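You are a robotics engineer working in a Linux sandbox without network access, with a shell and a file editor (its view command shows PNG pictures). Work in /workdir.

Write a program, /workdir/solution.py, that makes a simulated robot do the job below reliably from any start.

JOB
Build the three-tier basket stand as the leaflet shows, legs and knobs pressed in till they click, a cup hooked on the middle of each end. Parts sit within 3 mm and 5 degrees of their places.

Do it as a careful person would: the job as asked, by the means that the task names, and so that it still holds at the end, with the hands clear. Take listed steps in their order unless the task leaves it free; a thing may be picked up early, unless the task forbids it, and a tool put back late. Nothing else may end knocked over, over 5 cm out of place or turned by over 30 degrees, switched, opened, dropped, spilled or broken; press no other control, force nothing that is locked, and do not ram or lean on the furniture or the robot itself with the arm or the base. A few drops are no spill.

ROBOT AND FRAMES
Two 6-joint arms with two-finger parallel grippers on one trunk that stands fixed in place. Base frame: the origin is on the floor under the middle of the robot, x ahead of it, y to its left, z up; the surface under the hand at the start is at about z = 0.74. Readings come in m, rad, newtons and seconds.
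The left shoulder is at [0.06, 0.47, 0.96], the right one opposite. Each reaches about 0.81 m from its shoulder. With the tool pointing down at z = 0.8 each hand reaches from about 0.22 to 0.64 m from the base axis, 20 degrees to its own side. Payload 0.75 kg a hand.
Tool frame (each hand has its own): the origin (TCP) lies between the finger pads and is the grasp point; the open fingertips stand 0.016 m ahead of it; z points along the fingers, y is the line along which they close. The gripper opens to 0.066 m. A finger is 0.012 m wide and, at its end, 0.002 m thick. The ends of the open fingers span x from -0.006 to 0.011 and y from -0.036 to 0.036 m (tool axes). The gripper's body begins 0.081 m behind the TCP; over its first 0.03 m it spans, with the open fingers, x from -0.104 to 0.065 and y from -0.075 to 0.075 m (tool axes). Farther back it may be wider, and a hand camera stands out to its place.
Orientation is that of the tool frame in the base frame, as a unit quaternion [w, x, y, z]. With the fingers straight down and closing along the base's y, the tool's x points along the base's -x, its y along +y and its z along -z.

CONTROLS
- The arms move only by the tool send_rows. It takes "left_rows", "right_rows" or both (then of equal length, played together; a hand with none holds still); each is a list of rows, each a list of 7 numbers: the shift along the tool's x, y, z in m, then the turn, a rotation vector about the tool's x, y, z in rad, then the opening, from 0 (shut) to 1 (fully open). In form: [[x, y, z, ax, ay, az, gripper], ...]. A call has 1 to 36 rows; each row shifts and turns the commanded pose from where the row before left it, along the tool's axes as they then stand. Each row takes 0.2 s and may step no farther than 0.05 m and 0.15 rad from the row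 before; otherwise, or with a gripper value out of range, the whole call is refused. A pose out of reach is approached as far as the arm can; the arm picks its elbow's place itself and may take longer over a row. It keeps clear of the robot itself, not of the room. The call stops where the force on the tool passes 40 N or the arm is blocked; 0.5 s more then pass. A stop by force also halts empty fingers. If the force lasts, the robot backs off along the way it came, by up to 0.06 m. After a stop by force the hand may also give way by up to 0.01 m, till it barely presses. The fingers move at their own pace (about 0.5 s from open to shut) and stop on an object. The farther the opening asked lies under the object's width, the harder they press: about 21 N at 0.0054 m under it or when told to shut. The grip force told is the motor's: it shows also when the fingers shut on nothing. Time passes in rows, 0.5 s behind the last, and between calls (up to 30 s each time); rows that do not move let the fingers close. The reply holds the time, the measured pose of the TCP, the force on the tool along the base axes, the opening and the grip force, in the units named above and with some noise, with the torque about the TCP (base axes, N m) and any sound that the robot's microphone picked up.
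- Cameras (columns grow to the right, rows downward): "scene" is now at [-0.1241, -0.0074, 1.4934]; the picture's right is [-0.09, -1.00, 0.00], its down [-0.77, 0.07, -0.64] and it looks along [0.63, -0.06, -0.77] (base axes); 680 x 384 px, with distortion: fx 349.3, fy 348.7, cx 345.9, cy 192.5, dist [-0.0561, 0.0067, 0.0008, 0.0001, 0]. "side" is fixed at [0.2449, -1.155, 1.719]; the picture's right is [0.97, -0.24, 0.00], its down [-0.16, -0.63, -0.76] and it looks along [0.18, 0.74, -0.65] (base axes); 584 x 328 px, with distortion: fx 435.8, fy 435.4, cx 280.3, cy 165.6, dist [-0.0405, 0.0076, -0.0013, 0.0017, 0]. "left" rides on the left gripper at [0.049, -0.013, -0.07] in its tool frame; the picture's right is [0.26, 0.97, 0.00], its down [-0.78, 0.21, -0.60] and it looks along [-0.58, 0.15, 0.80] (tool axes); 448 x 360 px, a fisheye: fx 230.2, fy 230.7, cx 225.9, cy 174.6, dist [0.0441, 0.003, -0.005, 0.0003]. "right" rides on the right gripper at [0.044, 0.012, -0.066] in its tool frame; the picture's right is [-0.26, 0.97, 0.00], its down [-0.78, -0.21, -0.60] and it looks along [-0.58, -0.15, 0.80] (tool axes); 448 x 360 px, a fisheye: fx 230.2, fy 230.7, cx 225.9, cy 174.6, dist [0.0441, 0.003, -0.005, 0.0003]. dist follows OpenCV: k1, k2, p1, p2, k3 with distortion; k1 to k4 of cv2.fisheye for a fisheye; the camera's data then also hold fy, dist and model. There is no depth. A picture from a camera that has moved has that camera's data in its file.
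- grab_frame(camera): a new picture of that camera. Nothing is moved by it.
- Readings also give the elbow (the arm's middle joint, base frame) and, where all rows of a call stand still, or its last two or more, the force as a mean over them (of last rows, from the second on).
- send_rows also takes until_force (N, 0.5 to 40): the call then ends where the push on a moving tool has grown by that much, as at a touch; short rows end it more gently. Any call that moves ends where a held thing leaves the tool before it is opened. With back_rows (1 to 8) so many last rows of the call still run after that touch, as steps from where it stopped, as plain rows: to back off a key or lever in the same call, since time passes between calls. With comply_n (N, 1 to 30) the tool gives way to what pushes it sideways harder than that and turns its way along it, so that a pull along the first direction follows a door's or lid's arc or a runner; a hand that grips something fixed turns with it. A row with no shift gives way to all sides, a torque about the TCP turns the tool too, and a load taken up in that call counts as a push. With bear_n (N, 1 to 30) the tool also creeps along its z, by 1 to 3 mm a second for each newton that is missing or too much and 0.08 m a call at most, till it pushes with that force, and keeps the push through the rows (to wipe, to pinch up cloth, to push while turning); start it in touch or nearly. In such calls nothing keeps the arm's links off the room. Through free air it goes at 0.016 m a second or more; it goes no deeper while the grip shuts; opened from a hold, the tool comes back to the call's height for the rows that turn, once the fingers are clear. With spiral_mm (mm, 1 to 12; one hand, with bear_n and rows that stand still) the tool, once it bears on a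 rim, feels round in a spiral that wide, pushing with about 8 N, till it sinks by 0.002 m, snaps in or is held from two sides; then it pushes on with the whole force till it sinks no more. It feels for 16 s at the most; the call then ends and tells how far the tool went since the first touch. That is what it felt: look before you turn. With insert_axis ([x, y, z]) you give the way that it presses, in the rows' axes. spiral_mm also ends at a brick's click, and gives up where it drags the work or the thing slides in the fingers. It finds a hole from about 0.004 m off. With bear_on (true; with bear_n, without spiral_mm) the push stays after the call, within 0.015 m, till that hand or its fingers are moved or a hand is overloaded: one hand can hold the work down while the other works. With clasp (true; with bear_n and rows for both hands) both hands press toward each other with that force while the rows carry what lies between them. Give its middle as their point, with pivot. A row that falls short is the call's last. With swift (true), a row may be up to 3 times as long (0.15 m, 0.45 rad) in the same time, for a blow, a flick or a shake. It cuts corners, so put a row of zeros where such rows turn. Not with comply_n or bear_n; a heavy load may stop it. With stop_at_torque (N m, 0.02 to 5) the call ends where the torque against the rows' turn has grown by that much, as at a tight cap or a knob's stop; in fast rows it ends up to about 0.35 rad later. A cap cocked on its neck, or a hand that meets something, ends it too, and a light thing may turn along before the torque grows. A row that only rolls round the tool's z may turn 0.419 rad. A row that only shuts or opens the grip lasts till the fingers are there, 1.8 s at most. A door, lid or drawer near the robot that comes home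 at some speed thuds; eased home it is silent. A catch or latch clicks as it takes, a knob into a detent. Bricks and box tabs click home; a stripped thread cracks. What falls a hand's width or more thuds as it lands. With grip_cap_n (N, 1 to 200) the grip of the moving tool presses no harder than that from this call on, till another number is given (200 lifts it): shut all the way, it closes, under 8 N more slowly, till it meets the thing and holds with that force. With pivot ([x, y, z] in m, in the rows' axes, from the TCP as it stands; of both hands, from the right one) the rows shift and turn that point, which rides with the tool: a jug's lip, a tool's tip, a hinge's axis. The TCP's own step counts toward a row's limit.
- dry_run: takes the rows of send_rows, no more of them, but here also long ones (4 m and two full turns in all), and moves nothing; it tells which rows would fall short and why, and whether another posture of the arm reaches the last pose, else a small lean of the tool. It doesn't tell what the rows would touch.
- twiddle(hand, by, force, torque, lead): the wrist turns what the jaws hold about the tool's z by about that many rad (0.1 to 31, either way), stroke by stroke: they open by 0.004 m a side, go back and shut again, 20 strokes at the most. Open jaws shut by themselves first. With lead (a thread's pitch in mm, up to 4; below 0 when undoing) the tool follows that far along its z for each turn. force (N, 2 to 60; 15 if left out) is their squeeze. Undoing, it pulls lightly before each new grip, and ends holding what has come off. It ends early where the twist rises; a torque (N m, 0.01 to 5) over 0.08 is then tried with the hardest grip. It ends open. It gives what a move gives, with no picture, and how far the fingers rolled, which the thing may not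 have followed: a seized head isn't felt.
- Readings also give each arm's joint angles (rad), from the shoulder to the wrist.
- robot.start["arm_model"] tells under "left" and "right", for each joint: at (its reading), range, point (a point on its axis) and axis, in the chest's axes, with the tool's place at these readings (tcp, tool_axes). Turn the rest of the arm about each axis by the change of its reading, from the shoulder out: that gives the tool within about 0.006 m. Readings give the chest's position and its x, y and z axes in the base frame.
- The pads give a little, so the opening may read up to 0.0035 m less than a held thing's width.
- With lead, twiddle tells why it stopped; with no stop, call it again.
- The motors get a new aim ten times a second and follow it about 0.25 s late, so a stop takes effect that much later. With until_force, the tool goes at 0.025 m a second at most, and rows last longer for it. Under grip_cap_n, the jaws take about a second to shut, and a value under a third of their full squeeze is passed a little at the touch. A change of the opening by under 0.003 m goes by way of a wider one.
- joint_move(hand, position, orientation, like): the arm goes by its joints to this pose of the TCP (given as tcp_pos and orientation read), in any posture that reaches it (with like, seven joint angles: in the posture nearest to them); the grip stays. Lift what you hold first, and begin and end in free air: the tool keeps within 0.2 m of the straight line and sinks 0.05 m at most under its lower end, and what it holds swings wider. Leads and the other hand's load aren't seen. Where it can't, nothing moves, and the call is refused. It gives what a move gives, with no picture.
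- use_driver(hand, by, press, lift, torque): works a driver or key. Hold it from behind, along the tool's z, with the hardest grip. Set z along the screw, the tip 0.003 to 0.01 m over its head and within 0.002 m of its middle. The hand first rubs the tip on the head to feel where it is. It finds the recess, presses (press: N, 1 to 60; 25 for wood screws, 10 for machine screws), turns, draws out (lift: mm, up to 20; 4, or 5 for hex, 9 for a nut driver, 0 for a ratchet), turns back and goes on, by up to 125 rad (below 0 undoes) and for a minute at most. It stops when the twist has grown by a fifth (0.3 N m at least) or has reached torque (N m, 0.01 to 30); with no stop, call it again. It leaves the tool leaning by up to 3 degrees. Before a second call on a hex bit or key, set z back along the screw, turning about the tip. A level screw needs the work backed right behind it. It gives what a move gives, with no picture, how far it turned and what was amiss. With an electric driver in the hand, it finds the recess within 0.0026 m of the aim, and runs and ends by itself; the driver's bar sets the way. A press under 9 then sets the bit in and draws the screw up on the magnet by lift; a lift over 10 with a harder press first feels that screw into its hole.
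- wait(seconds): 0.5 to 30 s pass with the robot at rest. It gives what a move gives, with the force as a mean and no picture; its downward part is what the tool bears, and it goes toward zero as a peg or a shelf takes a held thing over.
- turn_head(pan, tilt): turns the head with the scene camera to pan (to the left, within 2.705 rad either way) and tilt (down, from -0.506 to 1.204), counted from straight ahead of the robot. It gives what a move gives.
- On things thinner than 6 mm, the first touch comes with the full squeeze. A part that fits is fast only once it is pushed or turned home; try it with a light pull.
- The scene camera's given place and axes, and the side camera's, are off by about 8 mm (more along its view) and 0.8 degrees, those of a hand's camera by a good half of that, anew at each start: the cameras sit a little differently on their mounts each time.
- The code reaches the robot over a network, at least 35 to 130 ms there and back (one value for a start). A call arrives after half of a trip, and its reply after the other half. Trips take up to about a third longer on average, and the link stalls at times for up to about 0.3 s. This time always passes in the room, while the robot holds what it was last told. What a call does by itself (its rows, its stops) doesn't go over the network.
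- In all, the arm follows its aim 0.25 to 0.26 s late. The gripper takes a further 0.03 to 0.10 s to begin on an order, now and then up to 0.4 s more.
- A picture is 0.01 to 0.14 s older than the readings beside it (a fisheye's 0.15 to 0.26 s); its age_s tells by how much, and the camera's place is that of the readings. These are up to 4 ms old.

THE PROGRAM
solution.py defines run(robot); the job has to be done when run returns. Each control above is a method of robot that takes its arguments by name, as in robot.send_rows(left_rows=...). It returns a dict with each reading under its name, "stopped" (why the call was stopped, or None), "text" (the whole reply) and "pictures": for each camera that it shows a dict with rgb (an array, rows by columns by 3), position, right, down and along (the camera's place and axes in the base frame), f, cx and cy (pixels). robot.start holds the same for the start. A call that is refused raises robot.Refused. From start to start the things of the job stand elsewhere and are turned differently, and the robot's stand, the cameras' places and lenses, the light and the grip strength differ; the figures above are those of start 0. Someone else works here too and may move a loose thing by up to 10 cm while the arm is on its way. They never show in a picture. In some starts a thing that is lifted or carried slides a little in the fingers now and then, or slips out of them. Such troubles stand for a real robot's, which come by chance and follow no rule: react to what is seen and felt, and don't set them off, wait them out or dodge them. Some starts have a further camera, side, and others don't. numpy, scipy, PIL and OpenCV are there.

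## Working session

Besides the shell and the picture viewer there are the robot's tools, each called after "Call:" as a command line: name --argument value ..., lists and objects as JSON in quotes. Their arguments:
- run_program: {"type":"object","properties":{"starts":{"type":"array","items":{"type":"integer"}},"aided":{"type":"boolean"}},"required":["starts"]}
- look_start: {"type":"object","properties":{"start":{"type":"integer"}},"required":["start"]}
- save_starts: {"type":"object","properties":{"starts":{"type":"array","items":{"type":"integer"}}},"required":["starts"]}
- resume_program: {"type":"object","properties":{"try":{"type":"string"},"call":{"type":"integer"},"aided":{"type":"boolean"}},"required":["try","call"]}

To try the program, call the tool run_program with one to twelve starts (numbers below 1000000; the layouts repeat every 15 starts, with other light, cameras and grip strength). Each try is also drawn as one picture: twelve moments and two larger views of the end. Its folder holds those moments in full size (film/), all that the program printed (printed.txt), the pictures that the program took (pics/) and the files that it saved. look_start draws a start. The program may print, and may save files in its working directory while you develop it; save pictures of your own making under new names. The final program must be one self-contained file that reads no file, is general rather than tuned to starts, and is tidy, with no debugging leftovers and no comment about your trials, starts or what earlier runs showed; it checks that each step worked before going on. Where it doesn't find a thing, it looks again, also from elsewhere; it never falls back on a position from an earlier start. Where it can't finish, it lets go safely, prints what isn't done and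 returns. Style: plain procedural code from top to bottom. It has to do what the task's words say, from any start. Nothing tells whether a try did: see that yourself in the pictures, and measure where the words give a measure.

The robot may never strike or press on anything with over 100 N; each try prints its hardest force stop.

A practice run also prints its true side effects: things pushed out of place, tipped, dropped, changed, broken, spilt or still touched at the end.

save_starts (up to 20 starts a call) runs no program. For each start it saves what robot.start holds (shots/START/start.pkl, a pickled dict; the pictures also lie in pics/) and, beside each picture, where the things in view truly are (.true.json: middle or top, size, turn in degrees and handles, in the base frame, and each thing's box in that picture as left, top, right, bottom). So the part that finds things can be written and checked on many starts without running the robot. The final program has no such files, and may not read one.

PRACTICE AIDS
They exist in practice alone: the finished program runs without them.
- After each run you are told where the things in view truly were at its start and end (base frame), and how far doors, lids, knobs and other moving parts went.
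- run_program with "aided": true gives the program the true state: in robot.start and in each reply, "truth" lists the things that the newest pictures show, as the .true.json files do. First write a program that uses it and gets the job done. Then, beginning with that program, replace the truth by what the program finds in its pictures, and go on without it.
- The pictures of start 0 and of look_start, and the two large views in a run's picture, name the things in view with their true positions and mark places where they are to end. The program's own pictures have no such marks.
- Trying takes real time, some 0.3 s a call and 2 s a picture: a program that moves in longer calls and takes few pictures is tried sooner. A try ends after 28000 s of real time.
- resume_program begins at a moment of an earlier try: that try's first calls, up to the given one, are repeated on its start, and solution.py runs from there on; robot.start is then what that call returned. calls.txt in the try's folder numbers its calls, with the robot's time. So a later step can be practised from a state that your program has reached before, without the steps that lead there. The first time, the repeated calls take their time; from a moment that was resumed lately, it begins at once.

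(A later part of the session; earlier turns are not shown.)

```bash
cd /workdir; ls; wc -l src/*.py
```

```text
__pycache__
an1.py
build.py
dev.py
devhooks.py
drop.py
dry.sh
edit.py
exp1.py
exp10.py
exp11.py
exp12.py
exp13.py
exp14.py
exp15.py
exp2.py
exp3.py
exp4.py
exp5.py
exp6.py
exp7.py
exp8.py
exp9.py
full.py
kin.py
lib.py
mont.py
off.py
old
pics
runs
shots
solution.py
src
start0
t1.py
t2.py
t3.py
t4.py
t5.py
t6.py
t7.py
t8.py
t9.py
t_dry.py
t_mc.py
t_survey.py
tmp
vis.py
  100 src/a_geometry.py
  286 src/b_arm.py
  216 src/c_vision.py
   71 src/d_calib.py
  297 src/e_plan.py
  139 src/f_small.py
  464 src/g_look.py
  521 src/h_job.py
 2094 total
```

```bash
cd /workdir; cat src/h_job.py
```

```text
# ---------------------------------------------------------------- taking and setting down

def relocate(picture, part):
    """Draws a loose part's pose to a close picture. False if that doesn't show it there."""
    if part.kind == "basket":
        sighting = see_basket(picture, part.colour, part.pose)
        log("close", part, sighting)
        return sighting is not None and sighting.count[0] > 12 and apart(levelled(sighting), part.pose) < 0.006
    things = known(part)
    pose = best_shift([picture], part.kind, part.pose, things, level_steps(0.012, 0.001))[1]
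    turn = [0.005, 0.005, 0.05] if part.kind == "cup" or lean(pose) > 0.3 else [1e-5] * 3
    pose = refine([picture], part.kind, pose, things, [0.003, 0.003, 0.0004] + turn, reaches=(4, 3, 2))
    score = agreement([picture], part.kind, [pose], things)[0]
    log("relocate", part, [picture], pose, score)
    if score > 0.35:
        part.pose = pose
    return score > 0.35


def lose(part, place):
    """Notes that a part's place isn't known any more, and where to seek it first."""
    part.pose, part.last, part.fitted = None, place, False


def holding(arm):
    if arm.held is None:
        return False
    return (0.009 if arm.grasp.rough else max(arm.grasp.width - 0.004, 0.0008)) < arm.opening < arm.grasp.width + 0.003


def check_load(arm):
    """Measures from the hand's own picture whether a small part has slid or turned in the fingers."""
    if not holding(arm):
        raise Setback("the %s has slipped out" % arm.held.name)
    if arm.held.kind == "basket" or arm.grasp.rough:
        return
    picture, kind, tool = snap(arm), arm.held.kind, true_pose(arm)
    outward = unit(np.cross(EZ, tool[:3, 1]))
    axes = frame(np.c_[-outward, tool[:3, 1], np.cross(tool[:3, 1], outward)], app(tool, arm.grasp.at))
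    steps, found = lattice([-0.001, -0.0015, -0.012], [0.001, 0.0015, 0.004], 0.0005) * [2, 1, 1], []
    oddness = np.linalg.norm(steps * [16, 8, 8], axis=1)
    steps, oddness = steps[oddness.argsort()] @ axes[:3, :3].T, np.sort(oddness)
    for turn in [0] if kind == "knob" else np.arange(-4, 5) * 0.08:
        turned = axes @ frame(rot_y(turn)) @ inv(axes) @ tool @ arm.gripped
        merits = agreement([picture], kind, [moved(turned, step) for step in steps], []) - oddness - 0.11 * (turn != 0)
        found.append((merits.max(), turn, moved(turned, steps[merits.argmax()])))
    _, turn, pose = max(found, key=lambda f: f[0])
    pose = refine([picture], kind, pose, [], [0.0002, 0.001, 0.001, 0.002, 0.02 if turn else 0.002, 0.005], axes)
    score = agreement([picture], kind, [pose], [])[0]
    log("load", arm.held, [picture], pose, score, tool @ arm.gripped)
    if score > 0.3:
        arm.in_hand = inv(tool) @ pose


def let_go(arm, pose):
    """Opens the hand round a part that has come to that pose, and draws the hand back."""
    relax(arm)
    set_grip(arm, arm.grasp.opening)
    arm.held.pose, arm.held = pose, None
    slide(arm, backed(true_pose(arm), 0.05), 0.08)


def come_to(arm, goal, grasp):
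    """Brings the open fingers along their own line to a true pose."""
    line_up(arm, backed(goal, 0.027), -goal[:3, 2], grasp.at, 0.0015)
    if not advance(arm, goal, 0.008, 0.005) and not advance(arm, goal, 0.011, 0.007):
        slide(arm, backed(goal, 0.05))
        raise Setback("something is in the way of the %s hand" % arm.name)
    for _ in range(2):
        if apart(true_pose(arm), goal) > 0.0015:
            slide(arm, goal)


def grip(part, hold, planned):
    """Looks closely at a part, comes to it and shuts the fingers. The hold was chosen for the planned pose."""
    arm, grasp, stance = hold.arm, hold.grasp, inv(planned) @ hold.stance
    if apart(part.pose, planned) < 0.012:
        travel(arm, backed(part.pose @ stance @ grasp.pose, 0.05))
        if not relocate(snap(arm), part):
            lose(part, planned)
    if part.pose is None or apart(part.pose, planned) >= 0.012:
        raise Setback("the %s isn't where it was" % part.name)
    goal = part.pose @ stance @ grasp.pose
    come_to(arm, goal, grasp)
    arm.in_hand = arm.gripped = shift(gap(inv(true_pose(arm)) @ goal) * [1, 0, 1, 0, 1, 0]) @ inv(grasp.pose)
    set_grip(arm, 0)
    arm.held, arm.grasp, arm.taken_from = part, grasp, part.pose
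    heard.clear()
    log("grip", arm, goal)
    if not holding(arm):
        let_go(arm, part.pose)
        raise Setback("the fingers missed the %s" % part.name)


def take(part, hold):
    """Picks a part up, unless the hand has it already."""
    arm, planned = hold.arm, part.pose
    if arm.held is part:
        return
    park(other(arm))
    set_grip(arm, hold.grasp.opening)
    if part.kind == "basket":
        locate_basket(arm, part)
    grip(part, hold, planned)
    slide(arm, moved(true_pose(arm), 0.028 * EZ))
    check_load(arm)


def pose_to_set(arm, goal):
    """The tool's pose at which the held part is at the goal or a pose that looks alike."""
    for hold in serving([present_hold(arm)], arm.held, goal, obstacles()):
        return hold.stance @ hold.grasp.pose
    raise Setback("the %s hand can't bring the %s there" % (arm.name, arm.held.name))


def set_down(arm, pose):
    travel(arm, moved(pose_to_set(arm, pose), 0.028 * EZ))
    check_load(arm)
    goal = pose_to_set(arm, pose)
    if arm.held.kind == "leg" and lean(pose) < 0.1:
        line_up(arm, moved(goal, 0.017 * EZ), EZ, arm.in_hand[:3, 3])
        if not sink(arm, moved(goal, 0.002 * EZ), 2):
            slide(arm, moved(goal, 0.028 * EZ))
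            raise Setback("the leg missed its holder")
    else:
        slide(arm, moved(goal, 0.009 * EZ))
        advance(arm, moved(goal, -0.003 * EZ), 0.003, 0.002)
    part = arm.held
    let_go(arm, moved(pose, (true_pose(arm) - goal)[:3, 3] * [1, 1, 0]))
    if lean(pose) > 0.5:
        lose(part, pose)


def free_spots(part, room):
    """Lists of poses in which a small part can rest well clear of all else: standing, and lying."""
    size = np.linalg.norm(np.ptp(BOUNDS[part.kind], axis=0)[:3 if part.kind == "leg" else 2]) / 2
    flat = sum(cv2.erode(area.astype(np.uint8), disc(2 * size + 0.04)) for area in (bench.mat, bench.table & ~bench.mat)) > 0
    spots = [xy for xy in MAP[::7, ::7][flat[::7, ::7]] if (np.linalg.norm(room[:, :2] - xy, axis=1) - room[:, 3]).min() > size + 0.028]
    turns = [rot_z(k * np.pi / 4) for k in range(8)]
    standing = [resting(part.kind, R, xy, ground(xy)) for xy in spots for R in (turns if part.kind == "cup" else turns[:1])]
    if part.kind == "leg":
        standing = [moved(h.pose, 0.001 * EZ) for h in known() if h.kind == "holder"
                    and all(apart(h.pose, p.pose) > 0.02 for p in known(part) if p.kind != "holder")]
    return standing, [resting(part.kind, R @ FALLEN[part.kind][0], xy, ground(xy)) for xy in spots for R in turns]


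def relay(part, takings, settings, later):
    """Moves a small part by one of the takings to a place from which one of the settings can take it on."""
    def rough(pose):
        reach = [min(np.linalg.norm(pose[:2, 3] - h.arm.shoulder[:2]) for h in (some[0], some[-1])) for some in (takings, settings)]
        return max(*reach, 0.5) + 0.2 * apart(pose, part.pose)

    room = obstacles(part)
    for spots in free_spots(part, np.vstack([room, later])) if takings and settings else ():
        plans = []
        for pose in sorted(spots, key=rough)[:160]:
            first = serving(takings, part, pose, room)
            second = first and serving(settings, part, pose, later)
            if second:
                plans.append((first[0].cost + second[0].cost, first[0], pose))
            if len(plans) == 12:
                break
        if plans:
            _, hold, pose = min(plans, key=lambda plan: plan[0])
            log("relay", part, hold, pose)
            take(part, hold)
            return set_down(hold.arm, pose)
    raise GiveUp("no hand can bring the %s to its place" % part.name)


def hand_over(basket, takings, goal):
    """Passes a basket in the air from the hand that gets at it to the one that gets at its place."""
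    def takers(giver, tool, pose):
        choices = serving([h for h in holds(basket) if h.arm is not giver], basket, pose, np.vstack([room, arm_balls(giver, tool)]))
        choices = serving([h for h in choices if apart(h.stance @ h.grasp.pose, tool) > 0.18], basket, goal, room)
        return [h for h in choices if clearance(h.stance @ h.grasp.pose, 0, room, (basket, inv(h.grasp.pose))) > 0.03]

    def plans():
        for x, z in itertools.product((0.31, 0.27, 0.36), (0.13, 0.25)):
            pose = frame(rot_z(np.pi / 2), [x, 0, bench.top + z])
            for hold in serving(takings, basket, pose, room)[:40]:
                tool = best_stance(hold.arm, basket, hold.grasp, pose, room)[1] @ hold.grasp.pose
                if abs(tool[1, 3]) > 0.09 and takers(hold.arm, tool, pose):
                    yield hold, pose

    room = obstacles(basket)
    for hold, pose in plans():
        giver, taker = hold.arm, other(hold.arm)
        log("relay", basket, hold, pose)
        take(basket, hold)
        travel(giver, pose_to_set(giver, pose))
        set_grip(taker, FULL_OPENING)
        sighting = sight(taker, basket, true_pose(giver) @ giver.in_hand)
        if sighting is not None:
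            basket.pose = levelled(sighting)
            for hold in takers(giver, true_pose(giver), basket.pose):
                set_grip(taker, hold.grasp.opening)
                grip(basket, hold, basket.pose)
                let_go(giver, basket.pose)
                return park(giver)
        raise Setback("the %s can't be passed on" % basket.name)
    raise GiveUp("no hand can bring the %s to its place" % basket.name)


def carrier():
    return next((arm for arm in arms.values() if arm.held is not None), None)


def fetch(part, goal):
    """Gets a part into a hand that can set it at the goal, if need be by way of other places. Gives the arm."""
    for _ in range(5):
        recover()
        room, arm = obstacles(part), carrier()
        takings = serving(holds(part), part, part.pose, room) if arm is None else [present_hold(arm)]
        direct = serving(takings, part, goal, room)
        if arm is None:
            log("plan", part, direct[0] if direct else None)
        if direct and arm is not None:
            return arm
        if direct:
            take(part, direct[0])
        elif part.kind == "basket":
            hand_over(part, takings, goal)
        else:
            relay(part, takings, serving(holds(part), part, goal, room), room)
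    raise Setback("the %s can't be taken the right way" % part.name)


def put_away(arm):
    """Sets what a hand holds on a free spot, or else where it was taken from."""
    part, here = arm.held, true_pose(arm)
    for spots in (() if part.kind == "basket" else free_spots(part, obstacles())) + ([arm.taken_from],):
        for pose in sorted(spots, key=lambda pose: apart(pose, here))[:200]:
            if any(hold.cost < 2 for hold in serving([present_hold(arm)], part, pose, obstacles())):
                return set_down(arm, pose)


# ---------------------------------------------------------------- fitting a part

def press_in(arm, basket, corner):
    """Presses the held leg or knob into a basket's tube till it clicks."""
    part = arm.held
    if "snap" not in heard:
        locate_basket(arm, basket, app(basket.pose, TUBES[corner] * 0.5))
        travel(arm, moved(pose_to_set(arm, seat(basket, corner)), 0.028 * EZ))
        check_load(arm)
        goal = pose_to_set(arm, seat(basket, corner))
        line_up(arm, moved(goal, 0.015 * EZ), EZ, arm.in_hand[:3, 3])
        entered, q = sink(arm, moved(goal, 0.002 * EZ), 3), arm.q
        log("enter", arm, seat(basket, corner))
        for force in (4, 8, 12):
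            if entered and "snap" not in heard:
                press(arm, q, force)
                log("press", arm, seat(basket, corner))
        if "snap" not in heard:
            relax(arm)
            if "snap" not in heard:
                slide(arm, moved(true_pose(arm), 0.014 * EZ))
            if "snap" not in heard:
                raise Setback("the %s %s" % (part.name, "didn't click" if entered else "missed its hole"))
            advance(arm, goal)
    part.fitted = True
    let_go(arm, seat(basket, corner))
    log("done", arm, part)


def highest_tube(sighting, place):
    """How far the highest of a sighted basket's tubes is above its place."""
    return (app(eye(sighting.picture) @ sighting.pose, TUBES) - app(place, TUBES))[:, 2].max()


def stack(arm, lower):
    """Sets the held basket on the legs that stand in the lower one, while the other hand's camera watches."""
    basket, observer = arm.held, other(arm)
    park(observer)
    travel(arm, moved(pose_to_set(arm, moved(lower.pose, TIER * EZ)), 0.04 * EZ))
    set_grip(observer, FULL_OPENING)
    sighting = sight(observer, basket, true_pose(arm) @ arm.in_hand, lower.pose[:3, 3] + TIER * EZ)
    log("held", true_pose(arm) @ arm.in_hand, sighting)
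    if sighting is not None:
        arm.in_hand = inv(true_pose(arm)) @ eye(sighting.picture) @ sighting.pose
        below = see_basket(sighting.picture, lower.colour, lower.pose)
        log("held", lower.pose, below)
        if trusted(below):
            shift_to(lower, levelled(below))
    goal = pose_to_set(arm, moved(lower.pose, TIER * EZ))
    place = goal @ arm.in_hand
    line_up(arm, moved(goal, 0.019 * EZ), EZ, arm.in_hand[:3, 3])
    lowered = sink(arm, moved(goal, 0.001 * EZ), 2)
    sighting = sighting and see_basket(snap(observer), basket.colour, place)
    log("held", place, sighting)
    if highest_tube(sighting, place) > 0.008 if trusted(sighting) else not lowered:
        slide(arm, moved(goal, 0.04 * EZ))
        raise Setback("the %s missed a leg" % basket.name)
    park(observer)
    let_go(arm, place)
    sighting = sight(arm, basket, place)
    log("held", place, sighting)
    if sighting is None or highest_tube(sighting, place) > 0.006:
        raise Setback("the %s doesn't sit on its legs" % basket.name)
    basket.fitted = True
    shift_to(basket, levelled(sighting))
    log("done", arm, basket)


def hang(arm, basket, end):
    """Hooks the held cup over a basket's end: brings its side against the wall, and lowers it along that."""
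    cup, place = arm.held, hanger(basket, end)
    outward, hook = -place[:3, 0], frame(p=[CUP_HALF[0], 0, CUP_HEIGHT])
    tipped = place @ hook @ frame(rot_y(0.025)) @ inv(hook)
    travel(arm, moved(pose_to_set(arm, tipped), 0.028 * EZ + 0.006 * outward))
    check_load(arm)
    goal = pose_to_set(arm, tipped)
    line_up(arm, moved(goal, 0.021 * EZ + 0.004 * outward), EZ, middle("cup", arm.in_hand))
    for push in (0.002, 0.0045, 0.007):
        advance(arm, moved(goal, 0.02 * EZ - push * outward))
        log("enter", arm, place)
        for _ in range(2):
            if (true_pose(arm) - goal)[2, 3] > 0.0095:
                advance(arm, moved(goal, 0.006 * EZ - push * outward))
                log("enter", arm, place)
        if (true_pose(arm) - goal)[2, 3] < 0.0095:
            break
        slide(arm, moved(true_pose(arm), 0.007 * EZ))
    else:
        slide(arm, moved(goal, 0.028 * EZ))
        raise Setback("the cup's hook missed the rim")
    trim(arm, goal, place[:3, 1])
    advance(arm, moved(true_pose(arm), (goal - true_pose(arm))[2, 3] * EZ))
    log("enter", arm, place)
    cup.fitted = True
    let_go(arm, place)


def see_hung(cup, basket, end):
    """How far a cup hangs beside the middle of a basket's end, measured against the basket in the same pictures."""
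    point, sightings = app(basket.pose, [end * 0.08, 0, RIM]), []
    for arm in sorted(arms.values(), key=lambda a: np.linalg.norm(true_pose(a)[:3, 3] - point)):
        park(other(arm))
        set_grip(arm, FULL_OPENING)
        for picture in look_at(arm, point, 4, square_to=0.5 * basket.pose[:3, 1], flattest=0.75):
            sightings += filter(trusted, [see_basket(picture, basket.colour, basket.pose)])
            if len(sightings) == 2:
                break
        if sightings:
            break
    else:
        raise Setback("the %s can't be made out" % basket.name)
    shift_to(basket, levelled(max(sightings, key=lambda s: s.count[0])))
    pictures = [dict(s.picture, eye=basket.pose @ inv(s.pose)) for s in sightings]
    place, things = hanger(basket, end), known(cup)
    pose = best_shift(pictures, "cup", place, things, np.outer(np.arange(-20, 21) * 0.001, place[:3, 1]))[1]
    pose = refine(pictures, "cup", pose, things, [0.0005, 0.003, 0.001, 0.002, 0.005, 0.002], place @ frame(p=[HOOK_REACH, 0, CUP_HEIGHT]))
    score = agreement(pictures, "cup", [pose], things)[0]
    log("hung", pictures, basket, place, pose, score)
    if score < SURE:
        lose(cup, place)
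        raise Setback("the cup doesn't hang on the basket")
    cup.pose = pose
    return (inv(place) @ pose)[1, 3]


def centre_cup(cup, basket, end):
    """Slides a hung cup along the rim by shutting the fingers on it. Lifted, it would take the basket along."""
    aim = 0.0
    for attempt in range(5):
        off = see_hung(cup, basket, end)
        if abs(off) < 0.0012 + 0.0003 * attempt:
            return
        aim = np.clip(aim - 0.8 * off * (attempt > 0), off - 0.005, off + 0.005)
        place = hanger(basket, end) @ frame(p=aim * EY)
        choices = serving([h for h in holds(cup) if abs(h.grasp.pose[1, 1]) > 0.9], cup, place, obstacles(cup))
        if not choices:
            break
        arm, grasp = choices[0].arm, choices[0].grasp
        goal = place @ grasp.pose
        park(other(arm))
        set_grip(arm, grasp.opening)
        travel(arm, backed(goal, 0.05))
        come_to(arm, goal, grasp)
        trim(arm, goal, place[:3, 1])
        set_grip(arm, 0)
        set_grip(arm, grasp.opening)
        slide(arm, backed(true_pose(arm), 0.05), 0.08)
    print("The cup hangs about %.0f mm beside the middle." % (1000 * abs(off)))


# ---------------------------------------------------------------- the job

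def recover():
    """Makes sure of what each hand holds after a setback, and seeks what is lost."""
    for arm in arms.values():
        if arm.held is not None and not holding(arm):
            lose(arm.held, true_pose(arm) @ arm.in_hand)
            arm.held = None
    for part in parts:
        if part.pose is None and carrier() is not None and carrier().held is part:
            part.pose = true_pose(carrier()) @ carrier().in_hand
        elif part.pose is None and part.kind == "basket":
            part.pose = find_basket(part.colour, bench.top)
        elif part.pose is None:
            search(part.last[:2, 3])


def persist(step, *details):
    """Does a step, and begins it again after a setback; now and then with the part taken anew."""
    for attempt in range(1, 13):
        try:
            arm = carrier()
            if attempt % 4 == 0 and arm is not None and holding(arm) and "snap" not in heard:
                part = arm.held
                put_away(arm)
                if arm.held is None:
                    lose(part, part.pose)
            recover()
            return step(*details)
        except Setback as trouble:
            print("Again, since %s." % trouble)
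    raise GiveUp("it went wrong too often")


def nearest_part(kind, places):
    """The part that a hand holds, or else the loose one for the first of the places, leaving suitable ones for the others."""
    if carrier() is not None:
        return carrier().held
    loose = [p for p in known() if p.kind == kind and not p.fitted]
    return loose[linear_sum_assignment([[apart(place, p.pose) ** 2 for p in loose] for place in places])[1][0]]


def fill_corner(kind, basket):
    corners = sorted(empty_corners(basket), key=lambda c: -round(seat(basket, c)[0, 3], 1))
    if corners:
        places = [seat(basket, c) for c in corners]
        press_in(fetch(nearest_part(kind, places), places[0]), basket, corners[0])


def fill_corners(kind, colour):
    while empty_corners(baskets[colour]):
        persist(fill_corner, kind, baskets[colour])


def put_on(basket, lower):
    if carrier() is None:
        arm = min(arms.values(), key=lambda a: np.linalg.norm(a.shoulder - lower.pose[:3, 3]))
        park(other(arm))
        locate_basket(arm, lower)
    stack(fetch(basket, moved(lower.pose, TIER * EZ)), lower)


def add_basket(colour, lower):
    persist(put_on, baskets[colour], baskets[lower])


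def hook_on(basket, end):
    cups = [p for p in parts if p.kind == "cup"]
    if not any(p.fitted and apart(p.pose, hanger(basket, end)) < 0.03 for p in cups):
        ends = [end] + [-end] * (sum(not p.fitted for p in cups) - 1)
        cup, arm = nearest_part("cup", [hanger(basket, e) for e in ends]), carrier()
        settings = serving(holds(cup), cup, hanger(basket, end), obstacles(cup))
        looker = other(arm) if arm is not None else settings[0].arm if settings else arms["right"]
        park(other(looker))
        set_grip(looker, FULL_OPENING)
        locate_basket(looker, basket, app(basket.pose, [end * 0.04, 0, RIM]))
        hang(fetch(cup, hanger(basket, end)), basket, end)
    cup = min(cups, key=lambda p: apart(p.pose, hanger(basket, end)))
    centre_cup(cup, basket, end)
    log("done", None, cup)


def add_cup(end, colour):
    persist(hook_on, baskets[colour], end)


def clear_the_way():
    """Moves the knobs and cups that no hand would get at beside the finished stand."""
    tiers = [moved(baskets["pink"].pose, k * TIER * EZ) for k in range(3)]
    stand = [placed(BALLS["basket"], M) for M in tiers]
    stand += [placed(BALLS["leg"], M @ frame(p=tube - PEG_LENGTH * EZ)) for M in tiers[:2] for tube in TUBES]
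    top = SimpleNamespace(pose=tiers[2])
    for part in [p for p in parts if p.kind in ("knob", "cup")]:
        later = np.vstack([obstacles(part, *[p for p in parts if p.kind in ("leg", "basket")])] + stand)
        if all(hold.cost > 2 for hold in serving(holds(part), part, part.pose, later)):
            places = [seat(top, c) for c in range(4)] if part.kind == "knob" else [hanger(top, e) for e in (-1, 1)]
            settings = serving(holds(part), part, min(places, key=lambda place: apart(place, part.pose)), later)
            takings = serving(holds(part), part, part.pose, obstacles(part)) if carrier() is None else [present_hold(carrier())]
            relay(part, takings, settings, later)


STEPS = [("finding the parts", survey), ("making room", persist, clear_the_way),
         ("the lower legs", fill_corners, "leg", "pink"), ("the yellow basket", add_basket, "yellow", "pink"),
         ("the upper legs", fill_corners, "leg", "yellow"), ("the green basket", add_basket, "green", "yellow"),
         ("the knobs", fill_corners, "knob", "green"),
         ("the first cup", add_cup, -1, "green"), ("the second cup", add_cup, 1, "green")]


def withdraw():
    """Leaves the hands empty and clear of the work."""
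    for arm in arms.values():
        for _ in range(3):
            try:
                if holding(arm) and "snap" not in heard:
                    put_away(arm)
                if arm.held is not None:
                    advance(arm, moved(true_pose(arm), (bench.top - true_pose(arm)[2, 3]) * EZ))
                    let_go(arm, true_pose(arm) @ arm.in_hand)
                park(arm)
                break
            except Setback as trouble:
                print("While clearing away, %s." % trouble)


def run(robot):
    begin(robot)
    for done, (name, step, *details) in enumerate(STEPS):
        try:
            step(*details)
        except (GiveUp, Setback, robot.Refused) as trouble:
            print("Stopped, since %s. Not done: %s." % (trouble, ", ".join(s[0] for s in STEPS[done:])))
            break
        print("Done: %s." % name)
    withdraw()
```

```bash
cd /workdir; cat src/b_arm.py
```

```text
# ---------------------------------------------------------------- arms

UPPER_ARM, ELBOW_BEND, FOREARM, HAND = np.hypot(0.3, 0.06), np.arctan2(0.06, 0.3), 0.3, 0.2
LOWEST = np.array([-1.9, -1.3, 0.47, -2.0, 0.22, -2.85])
HIGHEST = np.array([1.9, 1.17, 2.9, 2.0, 2.1, 2.85])
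STIFFNESS = np.array([86.0, 265.0, 240.0, 21.0, 78.0, 21.0])
FULL_OPENING = 0.066

robot = None
arms = {}
heard = set()


def chain(arm, q):
    """The tool's frame, and a point on each joint's axis and the axes, at joint angles q."""
    s = arm.side
    waist = rot_z(s * q[0])
    elbow = arm.shoulder + waist @ rot_y(q[1] + ELBOW_BEND)[:, 2] * UPPER_ARM
    fore = waist @ rot_y(q[1] + q[2])
    wrist = elbow + fore[:, 2] * FOREARM
    rolled = fore @ rot_z(s * q[3])
    R = rolled @ rot_y(q[4]) @ rot_z(s * q[5])
    return (frame(R, wrist + R[:, 2] * HAND),
            np.array([arm.shoulder, arm.shoulder, elbow, wrist, wrist, wrist]),
            np.array([s * EZ, waist[:, 1], waist[:, 1], s * fore[:, 2], rolled[:, 1], s * R[:, 2]]))


def fk(arm, q):
    return chain(arm, q)[0]


def ik(arm, M):
    d = M[:3, 3] - M[:3, 2] * HAND - arm.shoulder
    span = min(np.linalg.norm(d), UPPER_ARM + FOREARM - 1e-5)
    azimuth, slope = heading(d), np.arctan2(np.hypot(d[0], d[1]), d[2])
    a = np.arccos((UPPER_ARM ** 2 + span ** 2 - FOREARM ** 2) / (2 * UPPER_ARM * span))
    b = np.arccos((FOREARM ** 2 + span ** 2 - UPPER_ARM ** 2) / (2 * FOREARM * span))
    W = (rot_z(azimuth) @ rot_y(slope + b)).T @ M[:3, :3]
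    roll, pitch = heading(W[:, 2]), lean(W)
    spin = heading(((rot_z(roll) @ rot_y(pitch)).T @ W)[:, 0])
    s = arm.side
    return np.array([s * azimuth, slope - a - ELBOW_BEND, a + b + ELBOW_BEND, s * roll, pitch, s * spin])


def jacobian(arm, q):
    M, points, axes = chain(arm, q)
    return np.vstack([np.cross(axes, M[:3, 3] - points).T, axes.T])


def weight(arm, q):
    """The torque of the arm's own weight on each joint, in N m."""
    M, points, axes = chain(arm, q)
    places = [(1.8, points[2], 2), (1.0, points[3], 3), (0.8, points[3] + 0.1 * M[:3, 2], 6)]
    return sum(9.8 * mass * (np.arange(6) < joints) * (axes[:, 1] * (p - points)[:, 0] - axes[:, 0] * (p - points)[:, 1])
               for mass, p, joints in places)


def misreading(arm, q):
    """By how much the true joint angles exceed the read ones."""
    return arm.offset + arm.flex * weight(arm, q)


def true_pose(arm, q=None):
    q = arm.q if q is None else q
    return fk(arm, q + misreading(arm, q))


def readings(arm, M):
    """The joint readings at which the tool truly has the pose M."""
    q = ik(arm, M)
    return q - misreading(arm, q - arm.offset)


def reachable(arm, M):
    q = ik(arm, M)
    return np.all((q > LOWEST) & (q < HIGHEST))


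def read_pose(reply, hand):
    w, x, y, z = reply[hand + "_orientation"]
    return frame(Rotation.from_quat([x, y, z, w]).as_matrix(), reply[hand + "_tcp_pos"])


def listen(reply):
    heard.update(sound for sound in ("snap", "thud") if sound in str(reply.get("heard")))
    return reply


def note(reply):
    """Takes over the readings of a reply."""
    for arm in arms.values():
        arm.q = ik(arm, read_pose(reply, arm.name))
        arm.force = np.array(reply[arm.name + "_force"])
        arm.opening = reply[arm.name + "_opening"]
    return listen(reply)


def play(arm, q):
    """The middle and the half width of the band within which a joint rests off its command."""
    load = weight(arm, q)
    return (arm.droop - load * [0, 0.00178, 0.0016, 0.009, 0.013, 0],
            arm.drag + [0.004, 0.0035, 0.003, 0.0015, 0.001, 0.003] + np.abs(load) * [0, 0.00075, 0.0005, 0, 0, 0])


def command_for(arm, q, step):
    """The command under which each joint, moving the way of the step, is at q in spite of its friction."""
    middle, band = play(arm, q)
    return q + middle + band * np.clip(step / 0.0015, -1, 1)


def learn_play(arm, step):
    """Corrects the joints' bands by where a step through free air has ended."""
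    middle, band = play(arm, arm.q)
    off, moving = arm.command - arm.q - middle, np.abs(step) > 0.002
    error = off - np.where(moving, band * np.sign(step), np.clip(off, -band, band))
    arm.droop = arm.droop + 0.5 * error
    if np.abs(step).max() < 0.06:
        arm.drag = np.clip(arm.drag + 0.1 * moving * np.sign(step) * error, -0.001, 0.005)


def reset_command(arm):
    """Gives the arm a known command, about where it stands."""
    arm.command = arm.q + play(arm, arm.q)[0]
    M = fk(arm, arm.command)
    x, y, z, w = Rotation.from_matrix(M[:3, :3]).as_quat()
    try:
        note(robot.joint_move(hand=arm.name, position=M[:3, 3].tolist(), orientation=[w, x, y, z],
                              like=np.insert(arm.command, 2, 0).tolist()))
    except robot.Refused:
        arm.command = arm.q


def rows_through(arm, commands, speed):
    """Rows that lead through joint commands, easing in and out; speed in m a second."""
    points = np.array([arm.command] + list(commands))
    fine = np.vstack([np.linspace(a, b, 12, endpoint=False) for a, b in zip(points, points[1:])] + [points[-1:]])
    poses = [fk(arm, q) for q in fine]
    steps = np.array([gap(inv(a) @ b) for a, b in zip(poses, poses[1:])])
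    length = np.r_[0, np.cumsum(np.maximum.reduce([np.linalg.norm(steps[:, :3], axis=1), np.full(len(steps), 1e-7),
                                                   np.linalg.norm(steps[:, 3:], axis=1) / 3,
                                                   np.abs(np.diff(fine, axis=0)).max(axis=1) / 4]))]
    count = int(np.ceil(length[-1] / (0.2 * speed)))
    pace = np.r_[0.3, 0.7, np.ones(count - 1), 0.6, 0.25] if count > 2 else np.ones(count)
    at = np.r_[0, np.cumsum(pace)] / pace.sum() * length[-1]
    rows, M = [], poses[0]
    for q in np.array([np.interp(at[1:], length, column) for column in fine.T]).T:
        row = gap(inv(M) @ fk(arm, q)).round(4)
        rows.append(row.tolist() + [arm.grip])
        M = M @ shift(row)
    return rows


def send(arm, commands, speed=0.2):
    """Leads the command through the joint angles."""
    rows = rows_through(arm, commands, speed) + [[0.0] * 6 + [arm.grip]]
    for first in range(0, len(rows), 36):
        reply = note(robot.send_rows(**{arm.name + "_rows": rows[first:first + 36]}))
        if reply["stopped"]:
            reset_command(arm)
            raise Setback("the %s arm was stopped: %s" % (arm.name, reply["stopped"]))
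    arm.command = np.array(commands[-1])
    if apart(fk(arm, arm.q), fk(arm, arm.command)) > 0.06 or np.abs(arm.q - arm.command).max() > 0.3:
        reset_command(arm)
        raise Setback("the %s arm has strayed from its way" % arm.name)


def follow(arm, path, speed=0.2, free=True):
    """Moves along joint angles, taking up each joint's play wherever it turns back."""
    path = [arm.q] + list(path)
    send(arm, [command_for(arm, q, b - a) for a, b in zip(path, path[1:]) for q in (a, b)], speed)
    log("move", arm, path, speed, free)
    if free:
        learn_play(arm, arm.q - path[-2])


def line(arm, goal):
    """Joint angles along the straight way of the tool to a true pose."""
    start = true_pose(arm)
    x = gap(inv(start) @ goal)
    count = 1 + int(np.linalg.norm(x[:3]) / 0.025 + np.linalg.norm(x[3:]) / 0.2)
    return [readings(arm, start @ shift(x * k / count)) for k in range(1, count + 1)]


def slide(arm, goal, speed=0.05, free=True):
    follow(arm, line(arm, goal), speed, free)


def line_up(arm, goal, back, point, within=0.001):
    """Comes to a true pose in ever shorter steps from behind, till a point of the tool is on its line."""
    for distance in (0.005, 0.0015, 0.0003, -0.0007, -0.0015):
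        slide(arm, moved(goal, distance * back))
        off = np.linalg.norm(np.cross(app(true_pose(arm), point) - app(goal, point), back))
        log("lineup", arm, app(true_pose(arm), point) - app(goal, point) - distance * back)
        if distance < 0.002 and off < within:
            break


def trim(arm, goal, along):
    """Takes out the tool's error along one direction."""
    for _ in range(3):
        off = (goal - true_pose(arm))[:3, 3] @ along
        log("lineup", arm, -off * along)
        if abs(off) < 0.0006:
            break
        slide(arm, moved(true_pose(arm), off * along), free=False)


def advance(arm, goal, step=0.0045, lag=0.0045):
    """Feels its way straight to a true pose. False if something holds the hand back."""
    start = true_pose(arm)
    x, way = gap(inv(start) @ goal), unit((goal - start)[:3, 3])
    count = 1 + int(np.linalg.norm(x[:3]) / step)
    for k in range(1, count + 1):
        M, before = start @ shift(x * k / count), arm.q
        slide(arm, M, 0.04, free=False)
        behind = (M - true_pose(arm))[:3, 3] @ way
        log("advance", arm, (true_pose(arm) - M)[:3, 3])
        if behind > lag:
            return False
        if behind < lag / 2:
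            learn_play(arm, arm.q - before)
    return True


def pushing(arm, q, step, force):
    """The command under which the tool, coming to q by the step, pushes with a force."""
    return command_for(arm, q, step) + force @ jacobian(arm, q)[:3] / STIFFNESS


def press(arm, q, force):
    """Bears straight down with so many newtons on what the hand touches at the joint angles q."""
    sinking = np.linalg.lstsq(jacobian(arm, q), [0, 0, -0.002, 0, 0, 0], rcond=None)[0]
    send(arm, [pushing(arm, q, sinking, -force * EZ)], 0.03)


def stir(arm, M, radius, force):
    """Circles round a true pose while bearing down, so that a peg on a rim finds its hole."""
    inward = unit((arm.shoulder - M[:3, 3]) * [1, 1, 0])
    steps = [radius * rot_z(k * np.pi / 3) @ inward for k in range(7)] + [np.zeros(3)]
    path = [arm.q] + [readings(arm, moved(M, step)) for step in steps]
    send(arm, [pushing(arm, b, b - a, 200 * step - force * EZ) for a, b, step in zip(path, path[1:], steps)], 0.03)
    log("stir", arm, (true_pose(arm) - M)[:3, 3])


def sink(arm, goal, force):
    """Lowers the hand to a true pose, circling with a light force where it sticks. False if it stays stuck."""
    for radius in (0.002, 0.003, 0.004):
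        if advance(arm, goal, 0.0032, 0.0035) or "snap" in heard:
            return True
        stir(arm, moved(goal, (true_pose(arm) - goal)[2, 3] * EZ), radius, force)
    return advance(arm, goal, 0.0032, 0.0035) or "snap" in heard


def relax(arm):
    send(arm, [arm.q + play(arm, arm.q)[0]], 0.04)


def set_grip(arm, opening):
    grip = float(np.clip(opening / FULL_OPENING, 0, 1))
    if grip != arm.grip:
        arm.grip = grip
        note(robot.send_rows(**{arm.name + "_rows": [[0.0] * 6 + [grip]] * 3}))


def other(arm):
    return arms["left" if arm.name == "right" else "right"]


def camera_frame(picture):
    u, _, vt = np.linalg.svd(np.array([picture["right"], picture["down"], picture["along"]], float).T)
    return frame(u @ vt, picture["position"])


def begin(the_robot):
    global robot
    robot = the_robot
    start = robot.start
    for name, side in (("left", -1), ("right", 1)):
        mount = inv(read_pose(start, name)) @ camera_frame(start["pictures"][name])
        arms[name] = SimpleNamespace(
            name=name, side=side, grip=1.0, held=None, offset=np.zeros(6), flex=np.zeros(6), droop=np.zeros(6),
            drag=np.zeros(6), shoulder=np.add(start["arm_model"][name]["point"][1], start["chest position"]),
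            stated_mount=mount, mount=mount, lens=start["pictures"][name], grey=np.ones(3))
    note(start)
    for arm in arms.values():
        reset_command(arm)
```

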